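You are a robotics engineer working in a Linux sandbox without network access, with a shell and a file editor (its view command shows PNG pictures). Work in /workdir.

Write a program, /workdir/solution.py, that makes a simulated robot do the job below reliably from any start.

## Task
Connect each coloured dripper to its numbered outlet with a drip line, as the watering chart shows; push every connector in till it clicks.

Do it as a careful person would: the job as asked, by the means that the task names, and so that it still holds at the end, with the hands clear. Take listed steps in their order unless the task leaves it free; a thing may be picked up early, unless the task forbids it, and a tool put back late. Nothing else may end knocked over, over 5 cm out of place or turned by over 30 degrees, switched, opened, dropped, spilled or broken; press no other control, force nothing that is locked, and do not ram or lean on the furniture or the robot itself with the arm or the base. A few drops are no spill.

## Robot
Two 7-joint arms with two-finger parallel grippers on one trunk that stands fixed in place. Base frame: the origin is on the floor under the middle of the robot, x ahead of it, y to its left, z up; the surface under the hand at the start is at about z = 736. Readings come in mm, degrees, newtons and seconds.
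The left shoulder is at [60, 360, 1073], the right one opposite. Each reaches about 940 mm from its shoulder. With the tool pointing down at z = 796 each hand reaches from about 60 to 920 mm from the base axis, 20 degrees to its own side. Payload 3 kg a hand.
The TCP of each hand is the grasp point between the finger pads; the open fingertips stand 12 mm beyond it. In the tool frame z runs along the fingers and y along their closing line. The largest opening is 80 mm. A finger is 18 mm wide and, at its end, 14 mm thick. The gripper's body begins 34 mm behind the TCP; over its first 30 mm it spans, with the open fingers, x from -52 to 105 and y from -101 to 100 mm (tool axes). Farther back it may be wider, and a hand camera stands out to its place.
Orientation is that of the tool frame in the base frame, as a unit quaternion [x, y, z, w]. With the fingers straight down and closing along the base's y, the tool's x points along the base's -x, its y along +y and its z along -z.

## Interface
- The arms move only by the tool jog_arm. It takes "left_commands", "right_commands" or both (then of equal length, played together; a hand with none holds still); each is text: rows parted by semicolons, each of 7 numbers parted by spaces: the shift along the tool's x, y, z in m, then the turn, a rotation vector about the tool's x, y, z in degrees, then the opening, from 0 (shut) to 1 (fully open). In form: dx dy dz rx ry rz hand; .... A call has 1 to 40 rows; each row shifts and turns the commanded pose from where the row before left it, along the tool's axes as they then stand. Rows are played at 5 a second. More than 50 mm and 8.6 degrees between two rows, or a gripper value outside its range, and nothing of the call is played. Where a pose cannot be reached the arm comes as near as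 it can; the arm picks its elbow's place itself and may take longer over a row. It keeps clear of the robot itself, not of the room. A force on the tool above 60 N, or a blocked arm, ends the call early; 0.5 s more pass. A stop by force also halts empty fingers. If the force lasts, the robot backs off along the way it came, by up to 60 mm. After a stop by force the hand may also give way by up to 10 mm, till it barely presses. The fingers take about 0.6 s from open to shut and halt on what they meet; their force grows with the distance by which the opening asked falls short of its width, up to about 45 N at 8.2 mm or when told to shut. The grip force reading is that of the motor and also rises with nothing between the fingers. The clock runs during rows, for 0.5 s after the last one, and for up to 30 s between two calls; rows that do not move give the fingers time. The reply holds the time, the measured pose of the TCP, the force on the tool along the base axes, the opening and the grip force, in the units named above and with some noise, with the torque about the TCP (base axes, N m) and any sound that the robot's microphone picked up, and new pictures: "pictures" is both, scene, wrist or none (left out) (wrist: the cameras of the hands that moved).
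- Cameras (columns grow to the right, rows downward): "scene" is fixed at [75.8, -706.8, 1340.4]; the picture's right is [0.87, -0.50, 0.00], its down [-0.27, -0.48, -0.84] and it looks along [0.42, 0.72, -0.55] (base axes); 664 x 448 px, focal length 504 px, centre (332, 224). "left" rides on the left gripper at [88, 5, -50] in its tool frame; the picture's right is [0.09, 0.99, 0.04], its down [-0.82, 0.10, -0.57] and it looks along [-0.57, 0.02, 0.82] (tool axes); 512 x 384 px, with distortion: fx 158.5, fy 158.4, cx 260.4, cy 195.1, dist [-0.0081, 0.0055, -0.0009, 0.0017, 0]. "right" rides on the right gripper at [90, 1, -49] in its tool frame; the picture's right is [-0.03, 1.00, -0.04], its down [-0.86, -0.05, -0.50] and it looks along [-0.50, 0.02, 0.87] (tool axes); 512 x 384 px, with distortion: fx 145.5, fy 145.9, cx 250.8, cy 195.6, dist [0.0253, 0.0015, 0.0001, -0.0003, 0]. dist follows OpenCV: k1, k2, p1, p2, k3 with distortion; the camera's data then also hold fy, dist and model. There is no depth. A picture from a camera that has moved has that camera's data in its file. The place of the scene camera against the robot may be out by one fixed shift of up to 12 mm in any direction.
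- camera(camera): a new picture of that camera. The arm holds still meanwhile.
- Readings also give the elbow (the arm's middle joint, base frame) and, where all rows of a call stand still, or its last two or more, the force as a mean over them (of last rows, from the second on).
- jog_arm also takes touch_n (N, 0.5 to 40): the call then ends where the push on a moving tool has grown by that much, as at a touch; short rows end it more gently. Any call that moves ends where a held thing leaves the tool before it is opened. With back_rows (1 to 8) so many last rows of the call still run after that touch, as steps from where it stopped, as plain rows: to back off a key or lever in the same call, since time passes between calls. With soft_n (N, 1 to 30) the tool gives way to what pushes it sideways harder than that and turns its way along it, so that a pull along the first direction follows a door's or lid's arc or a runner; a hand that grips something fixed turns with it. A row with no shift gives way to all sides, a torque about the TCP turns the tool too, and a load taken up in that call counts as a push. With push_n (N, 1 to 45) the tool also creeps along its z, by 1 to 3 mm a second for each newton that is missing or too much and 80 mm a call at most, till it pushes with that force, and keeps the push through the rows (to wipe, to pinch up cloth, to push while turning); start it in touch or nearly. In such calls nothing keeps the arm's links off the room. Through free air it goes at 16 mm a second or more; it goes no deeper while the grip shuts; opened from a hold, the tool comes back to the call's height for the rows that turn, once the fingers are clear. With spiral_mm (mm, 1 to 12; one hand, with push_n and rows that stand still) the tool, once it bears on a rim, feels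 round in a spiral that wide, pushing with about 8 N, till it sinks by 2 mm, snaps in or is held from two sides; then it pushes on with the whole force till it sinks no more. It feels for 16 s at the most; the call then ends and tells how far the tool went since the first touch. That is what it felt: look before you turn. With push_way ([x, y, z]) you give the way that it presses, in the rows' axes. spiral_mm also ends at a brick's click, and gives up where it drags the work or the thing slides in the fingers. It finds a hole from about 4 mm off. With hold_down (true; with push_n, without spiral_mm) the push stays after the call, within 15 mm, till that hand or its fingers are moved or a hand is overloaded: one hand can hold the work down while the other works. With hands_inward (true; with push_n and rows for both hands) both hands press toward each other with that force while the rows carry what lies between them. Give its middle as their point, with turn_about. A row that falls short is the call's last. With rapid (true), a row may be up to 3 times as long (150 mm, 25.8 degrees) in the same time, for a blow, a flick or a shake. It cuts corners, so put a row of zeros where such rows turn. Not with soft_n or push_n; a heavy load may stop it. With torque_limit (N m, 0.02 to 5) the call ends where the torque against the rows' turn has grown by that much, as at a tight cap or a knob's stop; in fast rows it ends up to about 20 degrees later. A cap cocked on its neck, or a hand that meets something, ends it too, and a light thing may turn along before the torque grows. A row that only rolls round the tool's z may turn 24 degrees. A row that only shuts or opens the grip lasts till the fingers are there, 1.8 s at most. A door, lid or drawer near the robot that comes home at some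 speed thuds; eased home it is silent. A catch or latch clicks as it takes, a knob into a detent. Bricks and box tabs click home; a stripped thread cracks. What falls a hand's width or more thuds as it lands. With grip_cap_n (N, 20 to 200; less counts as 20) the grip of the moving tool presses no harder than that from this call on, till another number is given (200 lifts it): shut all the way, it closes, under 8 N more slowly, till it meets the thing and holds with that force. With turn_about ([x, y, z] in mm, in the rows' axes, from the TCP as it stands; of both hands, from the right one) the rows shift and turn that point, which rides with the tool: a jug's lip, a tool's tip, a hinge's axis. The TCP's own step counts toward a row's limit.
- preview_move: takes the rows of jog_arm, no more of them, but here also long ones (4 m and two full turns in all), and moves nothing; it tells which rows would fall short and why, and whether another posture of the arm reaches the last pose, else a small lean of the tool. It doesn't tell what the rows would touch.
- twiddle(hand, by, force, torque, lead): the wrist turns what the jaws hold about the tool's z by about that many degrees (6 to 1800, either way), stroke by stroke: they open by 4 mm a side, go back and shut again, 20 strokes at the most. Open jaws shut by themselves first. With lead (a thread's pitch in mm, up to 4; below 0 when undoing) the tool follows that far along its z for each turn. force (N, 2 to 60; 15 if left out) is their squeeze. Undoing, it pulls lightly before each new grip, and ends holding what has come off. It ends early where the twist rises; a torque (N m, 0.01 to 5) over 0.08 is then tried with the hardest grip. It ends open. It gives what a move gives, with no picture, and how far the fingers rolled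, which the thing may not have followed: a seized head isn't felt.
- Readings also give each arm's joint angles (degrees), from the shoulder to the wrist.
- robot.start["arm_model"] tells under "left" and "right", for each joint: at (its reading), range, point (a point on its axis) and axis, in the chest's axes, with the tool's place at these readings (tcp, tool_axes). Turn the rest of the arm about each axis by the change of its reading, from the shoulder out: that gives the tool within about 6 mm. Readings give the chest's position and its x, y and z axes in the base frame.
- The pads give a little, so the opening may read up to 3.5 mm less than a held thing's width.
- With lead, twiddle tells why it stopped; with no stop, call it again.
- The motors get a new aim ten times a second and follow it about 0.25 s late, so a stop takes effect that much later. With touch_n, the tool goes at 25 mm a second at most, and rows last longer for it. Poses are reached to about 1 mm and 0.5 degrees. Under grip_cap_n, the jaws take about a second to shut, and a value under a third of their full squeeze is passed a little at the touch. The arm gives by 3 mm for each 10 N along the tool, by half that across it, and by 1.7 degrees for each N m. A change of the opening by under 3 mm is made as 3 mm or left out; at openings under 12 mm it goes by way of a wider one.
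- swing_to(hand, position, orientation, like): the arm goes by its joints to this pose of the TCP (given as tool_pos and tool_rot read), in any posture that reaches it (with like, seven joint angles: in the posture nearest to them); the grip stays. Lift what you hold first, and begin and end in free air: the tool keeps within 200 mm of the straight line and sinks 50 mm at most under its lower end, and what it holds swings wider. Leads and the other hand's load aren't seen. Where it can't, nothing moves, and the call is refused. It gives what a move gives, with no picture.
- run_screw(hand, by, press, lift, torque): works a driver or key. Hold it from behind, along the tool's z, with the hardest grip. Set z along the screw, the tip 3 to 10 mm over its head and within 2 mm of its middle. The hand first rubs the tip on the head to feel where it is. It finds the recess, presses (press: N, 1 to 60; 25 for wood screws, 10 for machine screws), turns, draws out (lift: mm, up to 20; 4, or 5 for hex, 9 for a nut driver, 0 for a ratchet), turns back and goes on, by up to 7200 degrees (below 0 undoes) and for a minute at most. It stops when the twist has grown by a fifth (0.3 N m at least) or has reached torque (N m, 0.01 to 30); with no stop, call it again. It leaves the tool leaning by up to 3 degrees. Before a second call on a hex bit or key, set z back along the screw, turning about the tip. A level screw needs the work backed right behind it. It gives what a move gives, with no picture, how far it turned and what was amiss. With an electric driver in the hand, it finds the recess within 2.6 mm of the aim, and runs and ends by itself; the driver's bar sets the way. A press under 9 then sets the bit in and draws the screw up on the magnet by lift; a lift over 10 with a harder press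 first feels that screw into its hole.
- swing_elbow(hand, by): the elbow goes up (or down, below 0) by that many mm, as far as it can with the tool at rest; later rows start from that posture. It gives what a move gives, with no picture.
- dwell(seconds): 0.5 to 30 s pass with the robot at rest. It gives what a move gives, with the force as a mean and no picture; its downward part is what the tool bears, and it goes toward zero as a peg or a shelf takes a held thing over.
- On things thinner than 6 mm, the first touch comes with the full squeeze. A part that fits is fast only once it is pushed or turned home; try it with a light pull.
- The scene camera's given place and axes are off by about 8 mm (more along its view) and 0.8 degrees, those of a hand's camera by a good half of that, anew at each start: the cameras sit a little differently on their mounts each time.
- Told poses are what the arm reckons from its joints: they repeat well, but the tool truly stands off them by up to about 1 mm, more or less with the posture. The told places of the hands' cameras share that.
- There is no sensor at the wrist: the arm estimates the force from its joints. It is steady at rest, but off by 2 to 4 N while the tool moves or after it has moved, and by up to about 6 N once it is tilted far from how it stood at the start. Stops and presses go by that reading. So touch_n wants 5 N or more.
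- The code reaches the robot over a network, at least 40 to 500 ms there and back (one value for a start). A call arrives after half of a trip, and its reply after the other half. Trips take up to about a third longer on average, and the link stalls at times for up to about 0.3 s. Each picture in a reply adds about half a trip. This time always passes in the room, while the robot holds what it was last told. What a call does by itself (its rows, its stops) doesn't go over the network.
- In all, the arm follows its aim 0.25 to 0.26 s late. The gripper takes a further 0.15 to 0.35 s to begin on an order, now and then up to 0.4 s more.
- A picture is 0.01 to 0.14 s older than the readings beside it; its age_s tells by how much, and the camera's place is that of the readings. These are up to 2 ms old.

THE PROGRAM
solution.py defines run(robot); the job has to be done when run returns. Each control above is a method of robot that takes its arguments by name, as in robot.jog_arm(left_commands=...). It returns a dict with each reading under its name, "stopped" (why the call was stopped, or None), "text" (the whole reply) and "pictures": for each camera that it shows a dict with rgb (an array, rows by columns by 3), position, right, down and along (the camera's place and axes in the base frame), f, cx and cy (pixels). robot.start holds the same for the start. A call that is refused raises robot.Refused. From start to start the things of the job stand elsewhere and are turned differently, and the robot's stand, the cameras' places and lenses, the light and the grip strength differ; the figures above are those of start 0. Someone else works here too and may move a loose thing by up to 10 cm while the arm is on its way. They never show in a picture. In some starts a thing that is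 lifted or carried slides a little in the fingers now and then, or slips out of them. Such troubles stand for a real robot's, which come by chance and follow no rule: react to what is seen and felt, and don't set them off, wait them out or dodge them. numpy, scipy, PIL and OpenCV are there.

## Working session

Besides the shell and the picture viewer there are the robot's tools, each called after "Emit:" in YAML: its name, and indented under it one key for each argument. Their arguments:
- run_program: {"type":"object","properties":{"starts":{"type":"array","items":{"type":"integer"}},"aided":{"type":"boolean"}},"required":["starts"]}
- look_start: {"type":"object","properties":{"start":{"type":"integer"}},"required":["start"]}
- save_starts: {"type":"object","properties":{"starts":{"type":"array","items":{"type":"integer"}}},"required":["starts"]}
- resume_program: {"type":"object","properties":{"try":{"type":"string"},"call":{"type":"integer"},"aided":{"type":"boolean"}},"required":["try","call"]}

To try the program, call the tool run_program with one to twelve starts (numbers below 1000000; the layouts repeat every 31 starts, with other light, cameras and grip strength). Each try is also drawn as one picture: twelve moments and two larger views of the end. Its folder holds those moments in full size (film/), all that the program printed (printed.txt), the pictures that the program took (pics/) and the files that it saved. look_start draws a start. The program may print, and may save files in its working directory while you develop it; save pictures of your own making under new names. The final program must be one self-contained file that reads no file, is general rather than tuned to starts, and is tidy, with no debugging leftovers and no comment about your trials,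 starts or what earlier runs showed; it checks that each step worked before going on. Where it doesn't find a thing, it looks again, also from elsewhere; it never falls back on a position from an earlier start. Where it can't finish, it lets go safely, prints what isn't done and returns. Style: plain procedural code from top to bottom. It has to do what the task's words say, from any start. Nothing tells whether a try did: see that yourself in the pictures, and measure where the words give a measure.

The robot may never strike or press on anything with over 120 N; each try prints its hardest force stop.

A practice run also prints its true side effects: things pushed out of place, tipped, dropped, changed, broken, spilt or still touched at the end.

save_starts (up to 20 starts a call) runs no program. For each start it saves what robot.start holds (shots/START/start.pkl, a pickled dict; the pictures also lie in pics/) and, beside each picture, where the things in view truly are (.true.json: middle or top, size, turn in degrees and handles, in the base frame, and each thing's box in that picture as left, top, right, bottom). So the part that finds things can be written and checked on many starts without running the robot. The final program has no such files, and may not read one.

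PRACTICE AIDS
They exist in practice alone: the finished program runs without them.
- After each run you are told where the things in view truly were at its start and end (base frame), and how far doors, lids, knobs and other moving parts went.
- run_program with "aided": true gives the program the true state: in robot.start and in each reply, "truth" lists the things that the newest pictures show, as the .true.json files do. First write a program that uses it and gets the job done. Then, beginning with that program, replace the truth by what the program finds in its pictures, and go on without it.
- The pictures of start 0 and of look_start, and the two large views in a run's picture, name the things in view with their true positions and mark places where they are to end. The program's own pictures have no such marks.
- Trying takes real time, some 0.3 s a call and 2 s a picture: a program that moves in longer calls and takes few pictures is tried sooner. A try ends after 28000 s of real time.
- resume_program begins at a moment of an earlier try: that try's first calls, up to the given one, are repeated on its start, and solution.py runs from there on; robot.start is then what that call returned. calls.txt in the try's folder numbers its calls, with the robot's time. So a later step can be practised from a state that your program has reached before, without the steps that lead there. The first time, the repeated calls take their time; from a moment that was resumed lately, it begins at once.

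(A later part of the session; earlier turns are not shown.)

```bash
cd /workdir && cat src/g_plug.py src/h_line.py src/zz_debug.py; grep -E "RIM|PART|PRESS|seen in|mishap" runs/016_start47/trace.txt | cut -c1-150
```

```text
# ---------------------------------------------------------------- plugging in

def presenting(job, hand, centre):
    """The pose that has the held connector at that place, pointing straight at the ports."""
    offset, axis = job.held[hand]
    axes = attitude(0, np.degrees(np.arctan2(axis[2], -axis[0])))
    axes = Rotation.from_euler("z", -np.arctan2(*(axes @ axis)[1::-1])).as_matrix() @ axes
    return centre - axes @ offset, axes


def seen_in_hand(job, view, expected, across):
    """A held connector, by the top of its body's front and the place where its line enters."""
    def span(middle, way):
        steps = np.arange(-26, 26, 0.1)
        points = middle + steps[:, None, None] * way + np.arange(-1.2, 1.3, 0.6)[:, None] * np.cross(way, axis)
        runs, _ = ndimage.label(sample(view, orange, points)[0].min(1) > 0.5)
        return steps[runs == np.bincount(runs, runs > 0).argmax()][[0, -1]]

    orange = orange_share(job, view, 0.28)
    centre, axis, up = expected.centre, expected.axis, np.cross(expected.axis, across)
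    (tail, _, _), (back, front, _), _ = CONNECTOR
    front_rise = span(centre + front * axis, up)[1] - RADIUS
    tail_rise = span(centre + tail * axis, up)[0] - LINE_RADIUS
    slope = (front_rise - tail_rise) / (front - tail)
    return new_connector(centre + (front_rise - slope * front) * up, unit(axis + slope * up))


def look_in_hand(job, hand):
    """See how the connector sits in the fingers now; the hand must point at the ports."""
    expected = in_hand(job, hand)
    connector = seen_in_hand(job, snap(job, hand), expected, tool_pose(job, hand)[1][:, 1])
    trace("in hand", hand, connector.centre - expected.centre, connector.tilt - expected.tilt, connector.match, job.reading[hand + "_opening"], true_offset(job, connector))
    mark(job, "inhand")
    if length(connector.centre - expected.centre) > 7 or abs(connector.tilt - expected.tilt) > 25:
        give_up(job, hand, "a connector does not sit well in the fingers")
    hold_as(job, hand, connector)


def push(job, hand, rise=0.0, **options):
    """Push toward the ports with the whole force, meanwhile rising by that much."""
    axes = tool_pose(job, hand)[1]
    rows = [np.zeros(6)] * 7 + [np.r_[rise / 4 * axes[2], 0, 0, 0]] * 4 + [np.zeros(6)] * 3
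    play(job, {hand: rows}, push_n=45, push_way=list(axes[0]), **options)
    trace("pushed", tool_pose(job, hand)[0], force(job, hand), job.reading[hand + "_opening"])


def caught_in_hole(job, hand):
    """Tell whether the held connector's tip resists a light move to the side."""
    pose = shifted(tool_pose(job, hand), -0.5 * AHEAD)
    move(job, {hand: [pose]})
    move(job, {hand: [shifted(pose, [0, 5, 0])]}, step=0.7, touch_n=6)
    caught = bool(job.reading["stopped"])
    trace("caught", tool_pose(job, hand)[0] - pose[0], force(job, hand), caught)
    move(job, {hand: [pose]})
    return caught


def seen_in(job, hand, port):
    """The connector in this port as it looks from above, or None."""
    home = seated(job, port)
    for aside in (0, 8, -8):
        patch = patch_around(job, look_down(job, hand, [(0, home.centre[1] + aside)], 115), home.centre)
        connector = fit_near(patch, home, np.array([6, 0.7, 0.4, 1, 1]))
        trace("seen in", port, connector.centre - home.centre, connector.match, true_offset(job, connector))
        mark(job, "seated")
        if connector.match > 0.5 and connector.centre[0] > -23:
            return connector
    return None


def let_go(job, hand):
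    job.held[hand] = None
    set_fingers(job, hand, AJAR)
    pose = tool_pose(job, hand)
    move(job, {hand: [shifted(pose, [-3, 0, 30]), shifted(pose, [-35, 0, 70])]}, step=15)


def press_home(job, hand, port, x):
    """Take a connector that sags out of its port by its tail, and push on the back of its body."""
    pose = at(x - 27, job.ports[port][1], job.ports[port][2] + 6, 0, GRIP_PITCHES[0])
    job.opening[hand] = AJAR - 4
    move(job, {hand: [shifted(pose, [-10, 0, 40])]}, step=10)
    if move(job, {hand: [pose]}, step=5, touch_n=7):
        set_fingers(job, hand, 0)
        if job.reading[hand + "_opening"] > 2:
            move(job, {hand: [shifted(pose, 1.5 * UP)]})
            push(job, hand, rise=2)
    let_go(job, hand)


def make_sure(job, hand, port):
    """See that a connector is in its port, and press it again if it has not clicked."""
    job.plugged.discard(port)
    for presses_left in (2, 1, 0):
        connector, clicks = seen_in(job, hand, port), job.clicks
        if not connector or connector.centre[0] < seated(job, port).centre[0] - 5:
            job.clicked.discard(port)
        if not connector:
            raise Mishap(f"the connector did not stay in port {port}")
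        if port in job.clicked or not presses_left:
            break
        press_home(job, hand, port, connector.centre[0])
        if job.clicks > clicks:
            job.clicked.add(port)
    job.plugged.add(port)


def plug_in(job, hand, port):
    """Feel for the hole with the held connector, push it in till it clicks, and let go."""
    hole, clicks = job.ports[port], job.clicks
    carry(job, {hand: [presenting(job, hand, hole + [-45, 0, 35])]})
    for search in (3, 5, 7):
        look_in_hand(job, hand)
        home = presenting(job, hand, seated(job, port).centre)
        if clearance(job, home) < 1.5 or home[1][0, 2] > 0.5 or home[0][0] + 12 * home[1][0, 2] > -7:
            trace("  no room", clearance(job, home), home[1][0, 2], home[0][0] + 12 * home[1][0, 2])
            give_up(job, hand, "a connector has slid too far in the fingers")
        ready = presenting(job, hand, hole + [-28, 0, 0.7])
        carry(job, {hand: [shifted(ready, [-4, 0, 18]), ready]}, touch=9)
        push(job, hand, spiral_mm=search)
        if job.clicks > clicks or caught_in_hole(job, hand):
            if job.clicks == clicks:
                push(job, hand)
            let_go(job, hand)
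            if job.clicks > clicks:
                job.clicked.add(port)
            return make_sure(job, hand, port)
        carry(job, {hand: [shifted(tool_pose(job, hand), -14 * AHEAD)]}, touch=25)
    give_up(job, hand, f"the connector did not go into port {port}")


# ---------------------------------------------------------------- one line

LINE_LENGTH = 495.0             # between the tails of its two connectors
HANG_HEIGHT = 590.0             # of the held tail, when the line hangs clear of everything
DROOP = 40.0                    # how far a held line runs on before it hangs straight down
TOPPLE = 60.0                   # how far a hanging end comes along as it is laid down
ATTEMPTS = 6


def holding_up(job, hand, x, y, z, yaw=0.0):
    """A pose with the held tail at that height, from which the line hangs down over (x, y)."""
    aside = length((np.array([x, y, z + 150]) - shoulder(job, hand))[1:])
    axes = leaning(yaw, min(roomy_pitch(job, hand, x + 40, aside), z / 8))
    connector = in_hand(job, hand, (np.zeros(3), axes))
    droop = 2 * DROOP * np.sin(np.radians(45 - connector.tilt / 2)) * direction(connector.yaw)
    return np.array([x, y, z]) + droop - tail_of(connector), axes


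def lift_clear(job, hand):
    """Lift the held line from among the others, keeping it drawn, till it hangs free."""
    y = tail_of(in_hand(job, hand))[1]
    bounds = [y - 300 * SIDE[hand], shoulder(job, hand)[1] - 420 * SIDE[hand]]
    bounds += [job.ports[port][1] + 60 * SIDE[hand] for port in job.plugged]
    top = np.clip(max(bounds, key=lambda bound: bound * SIDE[hand]), -350, 350)
    for share, z in ((0, 250), (0.5, 420), (1, HANG_HEIGHT)):
        carry(job, {hand: [holding_up(job, hand, LANE - 15, y + share * (top - y), z)]})
        raise_elbow(job, hand)


def lay_out(job, hand, spot, last_y, bow=0.0):
    """Lower the hanging end onto that spot, and lay the line out till the hand is at last_y.

    With a bow away from the ports, the end comes to lie pointing more toward them.
    """
    def pose_at(aside):
        x = spot[0] + np.interp(aside, (0, 160, 260, LINE_LENGTH), (0.6 * bow, -bow, -bow, 40))
        z = np.interp(aside, (0, 90, 250, LINE_LENGTH), (530, 480, 350, 130))
        x = np.clip(x, -250, LANE + 25)
        return holding_up(job, hand, x, spot[1] + way * (aside - TOPPLE), z, way * aside / 12)

    way = np.sign(last_y - spot[1])
    span = min(abs(last_y - spot[1]) + TOPPLE, LINE_LENGTH)
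    carry(job, {hand: [shifted(pose_at(0), (HANG_HEIGHT - 530) * UP)]})
    for part in np.linspace(0, span, 9).reshape(3, 3):
        raise_elbow(job, hand)
        if not move(job, {hand: [pose_at(aside) for aside in part]}, step=10, turn=4):
            check_holds(job)
            carry(job, {hand: [pose_at(part[-1])]})
    raise_elbow(job, hand)
    trace("laid", hand, np.round(job.reading[hand + "_joint angles"]))
    check_holds(job)


def tail_pose(job, hand, anchor, distance):
    """An easy pose on the hand's own side of the anchor, with the held tail that far from it."""
    pose = easy(job, hand, LANE, 0, CARRY_HEIGHT + 25)
    offset = tail_of(in_hand(job, hand, pose)) - anchor
    along = np.sqrt(max(distance ** 2 - offset[0] ** 2 - offset[2] ** 2, 0))
    return shifted(pose, [0, SIDE[hand] * along - offset[1], 0])


def tug(job, hand, anchor):
    """Draw the line straight, away from the anchor; tell whether it came taut at its full length."""
    carry(job, {hand: [tail_pose(job, hand, anchor, LINE_LENGTH - 25)]})
    move(job, {hand: [tail_pose(job, hand, anchor, LINE_LENGTH + 30)]}, step=1.7, touch_n=6)
    taut = bool(job.reading["stopped"])
    trace("tug", hand, taut, length(tail_of(in_hand(job, hand)) - anchor), [force(job, h) for h in HANDS])
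    check_holds(job)
    move(job, {hand: [tail_pose(job, hand, anchor, LINE_LENGTH - 25)]}, step=15)
    return taut


def take_first_end(job, ports):
    """Take any loose line by one end, above all one that the next connection would cover."""
    def worth(connector):
        inward = SIDE[hand] * (job.ports[ports[hand]][1] - connector.centre[1])
        return 200 * (inward > -70) + 0.25 * inward - 400 * (SIDE[hand] * connector.axis[1] < -0.3)

    for hand, stretch in (("right", (job.row_end["right"] - 120, 20)), ("left", (job.limit["left"] - 40, 40)),
                          ("right", (job.limit["right"] + 40, -100))):
        if take(job, hand, stretch, worth):
            return
        park(job, hand)
    raise Mishap("no loose line can be taken")


def take_second_end(job, hand, anchor, stretch):
    """Take the loose end of the line that is held or plugged at the anchor, and prove it by a tug."""
    def worth(connector):
        expected = connector.centre if job.last_seen[hand] is None else job.last_seen[hand]
        astray = length((connector.centre - expected) * [0.5, 1, 0])
        return -30 * astray if astray < 70 and length(tail_of(connector) - anchor) < LINE_LENGTH + 20 else None

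    if not take(job, hand, stretch, worth, anchor):
        job.last_seen[hand] = None
        raise Mishap("the other end of the line cannot be taken")
    if not tug(job, hand, anchor):
        lay_down(job, hand)
        job.failed_at += [job.last_seen[hand]] * 3
        job.last_seen[hand] = None
        raise Mishap("the end that was taken belongs to another line")


def share_line(job, holder, ports):
    """Lay the far end of the held line out for the other hand; together they bring it to its ports."""
    def cost(points):
        to_take, to_hold = ((points - shoulder(job, h))[..., :2] for h in (hand, holder))
        across = np.abs(to_hold[..., 1])
        beyond = [length(to_take) - 690, length(to_hold) - 640, (across - 430) / 4, across - 520]
        return np.maximum(beyond, 0).sum(0) + 2 * overtwist(job, hand, points, 95 * SIDE[hand])

    hand = OTHER[holder]
    spot = clear_spot(job, cost)
    lift_clear(job, holder)
    lay_out(job, holder, spot, job.limit[holder] - 20 * SIDE[holder], bow=35)
    job.last_seen[hand] = spot
    take_second_end(job, hand, tail_of(in_hand(job, holder)), (spot[1] - 55, spot[1] + 55))
    y = job.ports[ports["left"]][1]
    carry(job, {"left": [easy(job, "left", LANE, y, CARRY_HEIGHT + 25)],
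                "right": [easy(job, "right", LANE, y - LINE_LENGTH + 20, CARRY_HEIGHT + 25)]})
    carry(job, {"right": [easy(job, "right", LANE + 30, y - LINE_LENGTH + 70)]})


def plug_in_alone(job, port):
    """With the right hand, lay the far end of the held line out to the right, and plug the near one in."""
    y = job.ports[port][1]
    spot = clear_spot(job, lambda points: np.maximum(np.abs(points[..., 1] - (y - 385)) - 25, 0) / 2)
    lift_clear(job, "right")
    lay_out(job, "right", spot, y - 30)
    plug_in(job, "right", port)
    withdraw(job, "right")
    job.last_seen["right"] = spot


def connect_once(job, ports):
    """Go on with one line from wherever it stands. ports gives the port on each side."""
    if job.plugged.isdisjoint(ports.values()):
        if not any(job.held.values()):
            take_first_end(job, ports)
        if job.held["right"] and ports["right"] in COLOURS:
            plug_in_alone(job, ports["left"])
        else:
            share_line(job, "right" if job.held["right"] else "left", ports)
    for hand in HANDS:
        if ports[hand] in job.plugged:
            continue
        if not job.held[hand]:
            anchor, seen = tail_of(seated(job, ports[OTHER[hand]])), job.last_seen[hand]
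            stretch = anchor[1] + SIDE[hand] * np.array([30, 450]) if seen is None else seen[1] + np.array([-55, 55])
            take_second_end(job, hand, anchor, stretch)
        plug_in(job, hand, ports[hand])
        park(job, hand)


def connect(job, colour):
    """Join a dripper to its outlet, beginning afresh after each mishap."""
    pair = sorted((colour, job.chart[colour]), key=lambda port: -job.ports[port][1])
    job.last_seen, job.failed_at = dict.fromkeys(HANDS), []
    for attempts_left in reversed(range(ATTEMPTS)):
        if job.plugged.issuperset(pair):
            return
        try:
            connect_once(job, dict(zip(HANDS, pair)))
        except Mishap as mishap:
            print(f"{colour}: {mishap}")
            trace("MISHAP", colour, mishap)
            for hand in HANDS:
                if not (job.held[hand] and attempts_left):
                    lay_down(job, hand)


def inspect(job):
    """Look at every port again, press home what has not clicked, and forget what has come out."""
    for hand in HANDS:
        own = [port for port in job.plugged if SIDE[hand] * (job.ports[port][1] - 20) > 0]
        for port in sorted(own, key=lambda p: -SIDE[hand] * job.ports[p][1]):
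            try:
                make_sure(job, hand, port)
            except Mishap as mishap:
                print(mishap)
        park(job, hand)
    mark(job, "inspect")


def run(robot):
    job = SimpleNamespace(
        robot=robot, reading=dict(robot.start, pictures={}), origin=ROUGH_BENCH_HEIGHT * UP, axes=np.eye(3),
        aim={h: read_pose(robot.start, h) for h in HANDS}, opening=dict.fromkeys(HANDS, WIDE),
        mount={h: np.zeros(6) for h in HANDS}, gain={}, held=dict.fromkeys(HANDS),
        last_seen=dict.fromkeys(HANDS), clicks=0, chart={}, plugged=set(), clicked=set())
    try:
        find_row(job)
        calibrate(job)
        find_ports(job)
        read_chart(job)
        mark(job, "ready")
        for hand in HANDS:
            park(job, hand)
        clear_row(job)
        for _ in range(2):
            for colour in sorted(COLOURS, key=lambda c: -job.ports[c][1]):
                trace("=====", colour)
                connect(job, colour)
                mark(job, "line")
            inspect(job)
            if job.plugged == set(job.ports):
                break
    except (Stuck, robot.Refused) as trouble:
        print("Cannot go on:", trouble)
        for hand in HANDS:
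            if job.held[hand]:
                lay_down(job, hand)
    undone = [colour for colour in COLOURS if not job.clicked >= {colour, job.chart.get(colour)}]
    print("Not connected: " + ", ".join(undone) if undone else "All five drippers are connected.")


import pickle as _pickle, copy as _copy, time as _time, sys as _sys, traceback as _tb
_LOG=[]; _OUT=[]
def _fmt(a):
    if isinstance(a,(float,np.floating)): return f"{a:.2f}"
    if isinstance(a,np.ndarray): return np.array2string(a,precision=1,suppress_small=True,max_line_width=250)
    if isinstance(a,(list,tuple)): return '('+' '.join(_fmt(x) for x in a)+')'
    return str(a)
def trace(*a):
    t=[r['time'] for k,r in _LOG if k=='reply' and 'time' in r]
    s=f"#{sum(k=='reply' for k,r in _LOG)-1} t{t[-1] if t else 0} "+' '.join(_fmt(x) for x in a)
    if _LOG: _OUT.append(s)
    else: print(s)
    if a[0]=='MISHAP' and sum('MISHAP' in l for l in _OUT)>=_MAXM: raise Stuck('debug: too many mishaps')
    if a[0]=='=====' and sum('=====' in l for l in _OUT)>_MAXL: raise Stuck('debug: enough lines')
_MAXM=5; _MAXL=99
def true_near(job,hand,spot):
    r=job.robot.camera(camera=hand)
    T=[(np.array(t['centre'])-job.origin)@job.axes for t in r.get('truth') or [] if t['name']=='line connector']
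    return [t for t in T if t[2]>25 and t[0]<-30]
def true_offset(job,connector):
    T=[(np.array(t['centre'])-job.origin)@job.axes for t in job.reading.get('truth') or [] if t['name']=='line connector']
    T=[t-connector.centre for t in T if length(t-connector.centre)<25]
    return ('TRUE',min(T,key=length)) if T else ''
def mark(job,name):
    _LOG.append(('mark',(name,{k:_copy.deepcopy(v) for k,v in vars(job).items() if k not in ('robot','reading')})))
class _Spy:
    def __init__(s,robot): s._r=robot; s.start=robot.start; s.Refused=robot.Refused; s._keep(robot.start,'start',{})
    def _keep(s,r,name,kw):
        d=dict(r); d['call']=(name,kw); d['pictures']={c:dict(p,rgb=cv2.imencode('.png',np.asarray(p['rgb']))[1]) for c,p in (r.get('pictures') or {}).items()}
        d['who']=[f.name for f in _tb.extract_stack()[-9:-2]]
        _LOG.append(('reply',d))
        odd=[l.replace('out of reach, approached as far as the arm can','OOR')[:100] for l in r['text'].split('\n') if not l.startswith(('left_','right_','chest','time','left joints','right joints','taken','stops so far','every row'))]
        if odd and name!='swing_elbow': trace('   ..',[w for w in d['who'] if w not in ('move','play')][-2:],odd)
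    def __getattr__(s,name):
        def f(**kw):
            r=getattr(s._r,name)(**kw); s._keep(r,name,kw); return r
        return f
_run=run
def run(robot):
    t=_time.time(); c=_time.process_time()
    try: _run(_Spy(robot))
    finally:
        trace('real',_time.time()-t,'cpu',_time.process_time()-c,'pics',sum(len(r['pictures']) for k,r in _LOG if k=='reply'))
        _pickle.dump(_LOG,open('log.pkl','wb')); open('trace.txt','w').write('\n'.join(_OUT)+'\n')
#78 t188.8 RIM True
#86 t207.0 PART 1 [-13.   -0.6  -1.2] True True
#89 t212.4 seen in 1 [-2.2 -1.  -0. ] 0.88 (TRUE [1.4 0.6 0.1])
#145 t337.3 PART 3 [-13.7  -0.3  -0.3] True True
#148 t342.9 seen in 3 [-2.1 -0.4 -0. ] 0.88 (TRUE [0.1 0.3 1.2])
#194 t457.5 PART 5 [-16.6   0.6   0.1] False True
#197 t462.8 seen in 5 [-6.8 -1.2 -0.1] 0.88 (TRUE [ 1.2 -0.1  0.6])
#202 t473.7 PRESS 9 7 15 0 {} open 8.20 8.80 [-40.    0.8   3.7] [-44.8  -7.5   6.4] none
#205 t480.0 seen in 5 [-7.9 -0.3 -0.1] 0.89 (TRUE [ 2.7  1.  -1.4])
#210 t490.9 PRESS 0 3 10 2 {} open 5.80 8.50 [-39.    0.9   1.2] [-44.8  -4.4   6. ] none
#213 t497.3 seen in 5 [-8.1 -0.3 -0.1] 0.89 (TRUE [ 1.8  0.2 -1.4])
#218 t508.3 PRESS 9 9 15 0 {} open 8.50 8.80 [-40.4   0.5   6.9] [-44.   -5.8   7.5] none
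#247 t575.4 PART white [-14.8   0.2   0.3] False True
#250 t581.0 seen in white [-3.   0.  -0.1] 0.88 (TRUE [0.2 0.8 1.9])
#255 t592.0 PRESS 9 7 15 0 {} open 8.20 9.50 [-36.1   0.5   5. ] [-44.7  -2.7   7.5] CLICK
#258 t598.4 seen in white [-2.   0.  -0.1] 0.88 (TRUE [ 1.2  0.4 -0.1])
#285 t656.4 PART green [-13.3   1.    0.6] True True
#288 t661.8 seen in green [-1.5  0.3 -0.1] 0.86 (TRUE [1.  0.8 1.4])
```

```bash
cd /workdir && cat src/e_room.py src/f_take.py
```

```text
# ---------------------------------------------------------------- room for the hand

# Boxes in the tool's axes. The hand behind its fingers: body, body, side box, camera, wrist.
HAND = (((-21, 21), (-102, 102), (-56, -33)), ((-32, 32), (-102, 102), (-110, -48)),
        ((-53, -30), (-22, 22), (-85, -46)), ((60, 115), (-30, 30), (-110, -42)),
        ((-68, 68), (-68, 68), (-200, -112)))
SHUT_FINGERS = (((-9, 9), (-15, 15), (-14, 12)), ((-11, 11), (-30, 30), (-34, -14)))
CARRY_HEIGHT = 80.0
LANE = -125.0                   # hands travel along the row at this distance from it
WRIST_BEHIND = 207.0            # from the TCP back to the wrist
WRIST_REACH = 765.0             # from the shoulder, with the arm not quite stretched
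WRIST_ROOM = 320.0              # an arm is cramped when its wrist comes nearer to its shoulder
TRUNK_ROOM = 210.0              # a wrist that is this far ahead of the shoulders clears the trunk
WRIST_TWIST = 143.0             # degrees that a hand turns outward from the way its arm points


def obstacles(job):
    """Boxes round the manifold, the drippers with their stalks and pots, and plugged connectors."""
    boxes = [((0, 60), (job.ports[5][1] - 26, job.ports[1][1] + 26), (0, 76)),
             ((-400, 400), (job.limit["left"] + 60, 2000), (0, 2000))]
    for colour in COLOURS:
        y = job.ports[colour][1]
        boxes += [((0, 30), (y - 15, y + 15), (0, 61)), ((14, 70), (y - 6, y + 6), (0, 98)),
                  ((48, 160), (y - 55, y + 55), (0, 205))]
    boxes += [((-40, 0), (job.ports[p][1] - 8, job.ports[p][1] + 8), (30, 48)) for p in job.plugged]
    return np.array(boxes, float).transpose(2, 0, 1)


def clearance(job, pose, boxes=HAND):
    """How near these parts of the hand come to the fixtures in this pose."""
    low, high = obstacles(job)
    points = [grid(*(np.linspace(a, b, (b - a) // 11 + 2) for a, b in box)).reshape(-1, 3) for box in boxes]
    points = (pose[0] + np.concatenate(points) @ pose[1].T)[:, None]
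    return length(np.maximum(np.maximum(low - points, points - high), 0)).min()


def tip_drop(pitch):
    """How far the fingertips' lowest edge lies under the TCP."""
    return 12 * np.cos(np.radians(pitch)) + 8.5 * abs(np.sin(np.radians(pitch)))


def shoulder(job, hand):
    start = job.robot.start
    return (np.add(start["chest position"], start["arm_model"][hand]["point"][0]) - job.origin) @ job.axes


def overreach(job, hand, pose):
    """The level shift by which this pose lies beyond the arm's reach."""
    arm = pose[0] - WRIST_BEHIND * pose[1][:, 2] - shoulder(job, hand)
    return unit(arm * [1, 1, 0]) * max(length(arm) - WRIST_REACH, 0)


def overtwist(job, hand, places, yaw):
    """Degrees by which the wrist falls short of that yaw at these places."""
    arm = places - shoulder(job, hand)
    bearing = np.degrees(np.arctan2(arm[..., 1], arm[..., 0]))
    return np.maximum(SIDE[hand] * (yaw - bearing) - WRIST_TWIST, max(abs(yaw) - 168, 0))


def roomy_pitch(job, hand, x, aside=0.0):
    """The largest pitch that keeps the wrist, which is that far aside, well ahead of the shoulder."""
    ahead = np.sqrt(max(WRIST_ROOM ** 2 - aside ** 2, TRUNK_ROOM ** 2))
    return np.degrees(np.arcsin(np.clip((x - shoulder(job, hand)[0] - ahead) / WRIST_BEHIND, -0.45, 0.75)))


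def leaning(yaw, lean):
    """Tool axes for that yaw, with the fingers then swung toward the ports."""
    return Rotation.from_euler("y", -lean, degrees=True).as_matrix() @ attitude(yaw)


def easy(job, hand, x, y, z=CARRY_HEIGHT, outward=35):
    """A pose that is easy on the arm; unless told, the hand points a little outward."""
    return np.array([x, y, z], float), leaning(outward * SIDE[hand], min(roomy_pitch(job, hand, x), 0))


def raise_elbow(job, hand):
    job.reading = job.robot.swing_elbow(hand=hand, by=400)


def withdraw(job, hand):
    """Lift an empty hand straight up, bring it back to the lane and ease the arm."""
    place, axes = aimed_pose(job, hand)
    z = max(place[2], 115)
    move(job, {hand: [(np.r_[place[:2], z], axes), (np.array([LANE, place[1], z]), axes)]})
    job.opening[hand] = WIDE
    move(job, {hand: [easy(job, hand, LANE + 25, place[1], z + 15, 0)]})
    raise_elbow(job, hand)


def unwind(job, hand):
    """High over the bench, swing a twisted arm back into the kind of posture that it began in."""
    place, axes = easy(job, hand, -110, 300 * SIDE[hand], 380, 0)
    move(job, {hand: [(place, axes)]})
    try:
        job.reading = job.robot.swing_to(
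            hand=hand, position=list(job.origin + job.axes @ place), like=job.robot.start[hand + "_joint angles"],
            orientation=list(Rotation.from_matrix(job.axes @ axes).as_quat()))
        job.aim[hand] = read_pose(job.reading, hand)
    except job.robot.Refused as refusal:
        print(f"The {hand} arm stays as it is: {refusal}")
    trace("unwound", hand, np.round(job.reading[hand + "_joint angles"]))


def park(job, hand):
    """Take an empty hand out of the other one's way."""
    rest = easy(job, hand, -90, job.limit[hand] - SIDE[hand] * 70, 190, 0)
    if length(tool_pose(job, hand)[0] - rest[0]) > 10:
        withdraw(job, hand)
        move(job, {hand: [rest]})
        raise_elbow(job, hand)
        trace("parked", hand, np.round(job.reading[hand + "_joint angles"]))
        if np.abs(job.reading[hand + "_joint angles"][2:5:2]).max() > 75:
            unwind(job, hand)
            move(job, {hand: [rest]})


def look_down(job, hand, places, height=180):
    """Views from straight above these places."""
    job.opening[hand] = WIDE
    poses = [at(np.clip(x + 60, -150, -50), np.clip(y, *sorted(job.limit.values())), height, 0,
                -30 if height > 150 else -15) for x, y in places]
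    return [look_from(job, {hand: shifted(pose, -overreach(job, hand, pose))})[0] for pose in poses]


def survey(job, hand, first, last):
    """The loose connectors on that stretch of the bench; the views of it are kept."""
    ys = sorted((first, last), key=lambda y: abs(y - tool_pose(job, hand)[0][1]))
    ys = np.linspace(*ys, int(abs(last - first) / 135) + 2)
    job.views = look_down(job, hand, [(-135 + 20 * (-1) ** k, y) for k, y in enumerate(ys)])
    span = max(min(ys) - 110, job.limit["right"] - 45), min(max(ys) + 110, job.limit["left"] + 50)
    found = find_connectors(job, job.views, (-335, 90), span)
    trace("survey", hand, [np.r_[c.centre, c.yaw, c.match * 100].round().astype(int) for c in found])
    mark(job, "survey")
    return found


# ---------------------------------------------------------------- carrying a connector

def hold_as(job, hand, connector):
    """Note where the connector lies in the tool's axes; the fingers bring it to their middle."""
    place, axes = tool_pose(job, hand)
    job.held[hand] = (connector.centre - place) @ axes * [1, 0, 1], unit(connector.axis @ axes * [1, 0, 1])


def in_hand(job, hand, pose=None):
    """The held connector, with the tool where it is or in that pose."""
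    place, axes = pose or tool_pose(job, hand)
    return new_connector(place + axes @ job.held[hand][0], axes @ job.held[hand][1])


def tail_of(connector):
    return connector.centre + CONNECTOR[0][0] * connector.axis


def give_up(job, hand, why):
    """This hand's hold is of no more use: what it has will be laid down."""
    job.held[hand] = None
    raise Mishap(why)


def check_holds(job):
    for hand in HANDS:
        if job.held[hand]:
            job.last_seen[hand] = in_hand(job, hand).centre
            if not 12.5 < job.reading[hand + "_opening"] < 16.8:
                trace("  opening", hand, job.reading[hand + "_opening"])
                give_up(job, hand, f"the {hand} hand has no proper hold of its connector")


def carry(job, ways, touch=13):
    """Move with a connector in hand, feeling for a snag."""
    for goals in zip(*ways.values()):
        for _ in range(3):
            arrived = move(job, {hand: [goal] for hand, goal in zip(ways, goals)}, step=15, turn=6, touch_n=touch)
            check_holds(job)
            if arrived:
                break
            trace("  carry halted", [(tool_pose(job, h)[0], g[0], force(job, h)) for h, g in zip(ways, goals)])
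            if "out of reach" in job.reading["text"]:
                for hand in HANDS:
                    raise_elbow(job, hand)
        else:
            give_up(job, min(ways), "a hand could not bring its connector where it should go")


def lower_and_release(job, hand, pose):
    """Go over that pose on the bench, down into it, and let go."""
    for goal, step in ((shifted(pose, 40 * UP), 15), (pose, 4)):
        for touch in (8, 14, 20):
            if move(job, {hand: [goal]}, step=step, touch_n=touch) or tool_pose(job, hand)[0][2] < pose[0][2] + 18:
                break
            goal[0][:2] = pose[0][:2] = tool_pose(job, hand)[0][:2]
    job.held[hand] = None
    job.last_seen[hand] = tool_pose(job, hand)[0]
    set_fingers(job, hand, max(AJAR, job.reading[hand + "_opening"] + 8))


def lay_down(job, hand):
    """Put whatever the hand has on the bench, away from the ports, and get clear."""
    job.held[hand] = None
    x, y, z = tool_pose(job, hand)[0]
    if job.opening[hand] == 0 and job.reading[hand + "_opening"] > 2 and z > 30:
        y = np.clip(y + SIDE[hand] * max(z - 140, 0), *sorted(job.limit.values()))
        lower_and_release(job, hand, easy(job, hand, np.clip(x, -170, LANE - 15), y, 22))
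    elif job.opening[hand] < AJAR:
        set_fingers(job, hand, max(AJAR, job.reading[hand + "_opening"] + 8))
    park(job, hand)


# ---------------------------------------------------------------- taking a connector

GRIP_PITCHES = (15, 23)         # the hand leans back from the connector, to clear the stalks
GRIP_DEPTHS = (7.5, 10.0)       # of the axis under the TCP: on a bare bench, and among lines
GRIP_BACK = 4.5                 # the fingers take the body behind its middle
AJAR = 24.0
HANDY_YAW = 70.0                # outward, of a connector that is laid down to be taken again


def grip_pose(connector, pitch, depth=GRIP_DEPTHS[0]):
    axes = attitude(connector.yaw, pitch + np.clip(connector.tilt, -25, 10))
    return connector.centre - GRIP_BACK * connector.axis + depth * UP, axes


def footprint(connector):
    """Where the two fingers come down on either side of a connector."""
    along, across = np.meshgrid(np.arange(-12, 9, 2.0), np.r_[-27:-10:2, 11:28:2])
    return (connector.centre + along[..., None] * direction(connector.yaw)
            + across[..., None] * direction(connector.yaw + 90))


def grip_pitch(job, hand, connector, others):
    """The pitch with which this hand can take the connector as it lies, or None."""
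    for other in others:
        offset = footprint(connector) - other.centre
        beside = offset - np.clip(offset @ other.axis, -9, 9)[..., None] * other.axis
        if other is not connector and other.centre[2] > connector.centre[2] - 10:
            if length(beside[..., :2]).min() < RADIUS:
                return None
    if overtwist(job, hand, connector.centre, connector.yaw) or overreach(job, hand, grip_pose(connector, 15)).any():
        return None
    for pitch in GRIP_PITCHES:
        if all(clearance(job, shifted(grip_pose(connector, pitch), rise * UP)) > 3 for rise in (0, 45, 95)):
            return pitch
    return None


def rake(job, hand, connector, end=LANE):
    """Hook the line behind its connector with shut fingers and draw it away from the ports.

    Hooking it farther behind also turns the connector toward the ports.
    """
    def pose_at(x, y, rise=1.2):
        pitch = min(np.interp(x, (-100, -30, -16), (5, 25, 33)), roomy_pitch(job, hand, x + 30))
        return at(x, y, tip_drop(pitch) + rise, 0, pitch)

    line = line_behind(job.views, connector)
    plugs = np.array([1e4] + [job.ports[port][1] for port in job.plugged])
    liked = 20 if overtwist(job, hand, connector.centre, connector.yaw + 15 * SIDE[hand]) else 0
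    choices = []
    for k in range(3, len(line) - 1):
        y = line[k, 1]
        behind = line[np.abs(line[:, 1] - y) < 15, 0].max() + 6
        x = behind + 9
        while clearance(job, pose_at(x, y), HAND + SHUT_FINGERS) < 2:
            x -= 1.5
        on_body = abs(y - connector.centre[1]) < 28
        worth = min(x - behind, 5) - 0.2 * abs(k - liked) - 30 * on_body - 30 * (np.abs(plugs - y).min() < 42)
        choices.append((worth, x, y, x - behind))
    _, x, y, room = max(choices)
    end = min(end, x - 45)
    trace("rake", hand, connector.centre, connector.yaw, "at", x, y, "room", room)
    job.opening[hand] = 0
    if not move(job, {hand: [shifted(pose_at(x, y), [-35, 0, 100]), pose_at(x, y, 55)]}):
        withdraw(job, hand)
        raise Mishap("a line is out of reach")
    if move(job, {hand: [pose_at(x, y, 11)]}, step=5, touch_n=8):
        move(job, {hand: [pose_at(x, y)]}, step=1.5, touch_n=6)
    rise = tool_pose(job, hand)[0][2] - pose_at(x, y, 0)[0][2]
    trace("  down", rise, force(job, hand))
    if rise < 18:
        way = [pose_at(x - 12, y, max(rise - 0.5, 1.2))] + [pose_at(s, y) for s in np.linspace(x - 20, end, 4)]
        move(job, {hand: way}, step=5, touch_n=18)
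        job.last_seen[hand] = np.array([end - 8, connector.centre[1], RADIUS])
    move(job, {hand: [shifted(tool_pose(job, hand), [3, 0, 25])]}, step=15)
    withdraw(job, hand)


def look_closely(job, hand, connector, views):
    """The same connector as these views show it, and all that lie around it."""
    x, y, _ = connector.centre
    around = find_connectors(job, views, (x - 60, x + 60), (y - 60, y + 60))
    near = [c for c in around if length(c.centre - connector.centre) < 12 and c.axis @ connector.axis > 0.8]
    mark(job, "close")
    if not near:
        trace("  lost sight", connector.centre, [np.r_[c.centre, c.yaw, c.match * 100] for c in around])
        raise Mishap("a connector is no longer where it was seen")
    return min(near, key=lambda c: length(c.centre - connector.centre)), around


def grasp(job, hand, connector, pitch):
    """Look at a connector from close by, take it and lift it; tell how crowded it lay."""
    x, y, _ = connector.centre
    views = look_down(job, hand, [(x, y - 35 * SIDE[hand]), (x, y + 35 * SIDE[hand])], 115)
    connector, _ = look_closely(job, hand, connector, views)
    place, axes = grip_pose(connector, pitch)
    way = [(np.array([min(place[0], LANE + 15), place[1], 115]), axes), (np.r_[place[:2], 115], axes),
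           (place + 45 * UP, axes)]
    if not move(job, {hand: way}, look=True):
        raise Mishap("a connector is out of reach")
    connector, around = look_closely(job, hand, connector, views + [snap(job, hand)])
    pitch = grip_pitch(job, hand, connector, around)
    if pitch is None:
        raise Mishap("there is no room for the fingers")
    crowded = crowding(job, views, connector)
    depth = GRIP_DEPTHS[min(crowded, 1)]
    pose = grip_pose(connector, pitch, depth)
    trace("grasp", hand, np.r_[connector.centre, connector.yaw, connector.tilt, connector.match * 100],
          "crowded", crowded, "pitch", pitch, true_offset(job, connector))
    job.opening[hand] = AJAR
    move(job, {hand: [shifted(pose, 30 * UP)]}, step=3)
    if move(job, {hand: [shifted(pose, 12 * UP)]}, step=5, touch_n=7):
        move(job, {hand: [pose]}, step=2.5, touch_n=6)
    short = tool_pose(job, hand)[0] - pose[0]
    trace("  down", short, force(job, hand), np.round(job.reading[hand + "_joint angles"]))
    if depth + short[2] > 11.7 or length(short[:2]) > 3.5:
        raise Mishap("the fingers did not get down beside the connector")
    if job.reading["stopped"]:
        move(job, {hand: [shifted(tool_pose(job, hand), 0.7 * UP)]})
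    set_fingers(job, hand, 0)
    hold_as(job, hand, connector)
    trace("  shut", job.reading[hand + "_opening"], job.reading[hand + "_gripper_force"])
    check_holds(job)
    lift = [(np.r_[pose[0][:2], CARRY_HEIGHT - 20], pose[1])]
    if pose[0][0] > LANE + 20:
        lift = [shifted(lift[0], 20 * UP), (np.array([LANE + 15, y, CARRY_HEIGHT]), pose[1])]
    carry(job, {hand: lift})
    return crowded


def trouble_with(job, connector, pitch):
    """A measure of the extra work that it takes to get this connector."""
    x, y, _ = connector.centre
    if pitch:
        return (0, 60, 220)[crowding(job, job.views, connector)]
    lines, orange, _ = clutter(job, job.views, grid(np.arange(-260, 0), y + np.arange(-60, 61), 4))
    swept = (lines | orange)[100:max(int(x) + 245, 101), 60]
    return 120 + 130 * ndimage.label(swept)[1]


def set_aside(job, hand, taker, anchor):
    """Put the held connector on a bare spot, handy for the taker and within its line's reach of the anchor."""
    def cost(points):
        shift = (points - connector.centre) * [1, 1, 0]
        strain = 0 if anchor is None else np.maximum(length(points - anchor) - LINE_LENGTH + 10, 0)
        return (length(shift - 60 * direction(yaw)) / 10 + np.maximum(-shift @ direction(yaw), 0) / 4
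                + strain + 2 * overtwist(job, taker, points, yaw + 20 * SIDE[taker])
                + np.maximum(length((points - shoulder(job, hand))[..., :2]) - 740, 0))

    connector = in_hand(job, hand)
    yaw = np.clip(connector.yaw, -HANDY_YAW, HANDY_YAW)
    spot = clear_spot(job, cost)
    axes = Rotation.from_euler("z", yaw - connector.yaw, degrees=True).as_matrix() @ tool_pose(job, hand)[1]
    lower_and_release(job, hand, (spot + UP - axes @ job.held[hand][0], axes))
    withdraw(job, hand)
    job.last_seen[taker] = spot


def take(job, hand, stretch, worth, anchor=None):
    """Take the loose connector of the greatest worth on that stretch; tell whether that worked.

    One that lies too near the ports is raked free first. One that lies against another line
    is first set aside, and so is one that points where the wrist cannot turn: by the other hand.
    """
    moved, shifts = False, 0
    for _ in range(7):
        found, ranked = survey(job, hand, *stretch), []
        for connector in found:
            failures = sum(length(connector.centre - place) < 15 for place in job.failed_at)
            twisted = overtwist(job, hand, connector.centre, connector.yaw)
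            first = OTHER[hand] if twisted and not job.held[OTHER[hand]] else hand
            pitch = grip_pitch(job, first, connector, found) if failures < 2 else None
            if worth(connector) is not None and failures < 3 and (pitch or connector.centre[0] > -200):
                again = moved and length((connector.centre - job.last_seen[hand]) * [0.4, 1, 0]) < 25
                score = worth(connector) - trouble_with(job, connector, pitch) - 150 * failures + 200 * again
                ranked.append((score, first, pitch, connector))
        trace("  ranked", [(int(s), f[0], p, int(c.centre[1])) for s, f, p, c in ranked])
        if not ranked:
            return False
        _, first, pitch, connector = max(ranked, key=lambda entry: entry[0])
        job.last_seen[hand] = connector.centre
        job.failed_at.append(connector.centre)
        if not pitch:
            rake(job, hand, connector)
        elif first != hand:
            park(job, hand)
            grasp(job, first, connector, pitch)
            set_aside(job, first, hand, anchor)
            park(job, first)
        elif grasp(job, hand, connector, pitch) == 2 and shifts < 2:
            set_aside(job, hand, hand, anchor)
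            shifts += 1
        else:
            job.failed_at.pop()
            carry(job, {hand: [easy(job, hand, LANE, connector.centre[1])]})
            raise_elbow(job, hand)
            return True
        moved, y = True, job.last_seen[hand][1]
        stretch = min(*stretch, y - 30), max(*stretch, y + 30)
    return False


def clear_row(job):
    """Draw the ends away from the foot of the row, where plugged connectors would shut them in."""
    tried = []
    for _ in range(5):
        near = [c for c in survey(job, "right", job.row_end["right"] - 120, 20)
                if c.centre[0] > -48 and c.axis[1] < 0 and sum(abs(c.centre[1] - y) < 25 for y in tried) < 2]
        if not near:
            return
        connector = max(near, key=lambda c: c.centre[0])
        tried.append(connector.centre[1])
        try:
            rake(job, "right", connector, -60)
        except Mishap as mishap:
            print(mishap)
```

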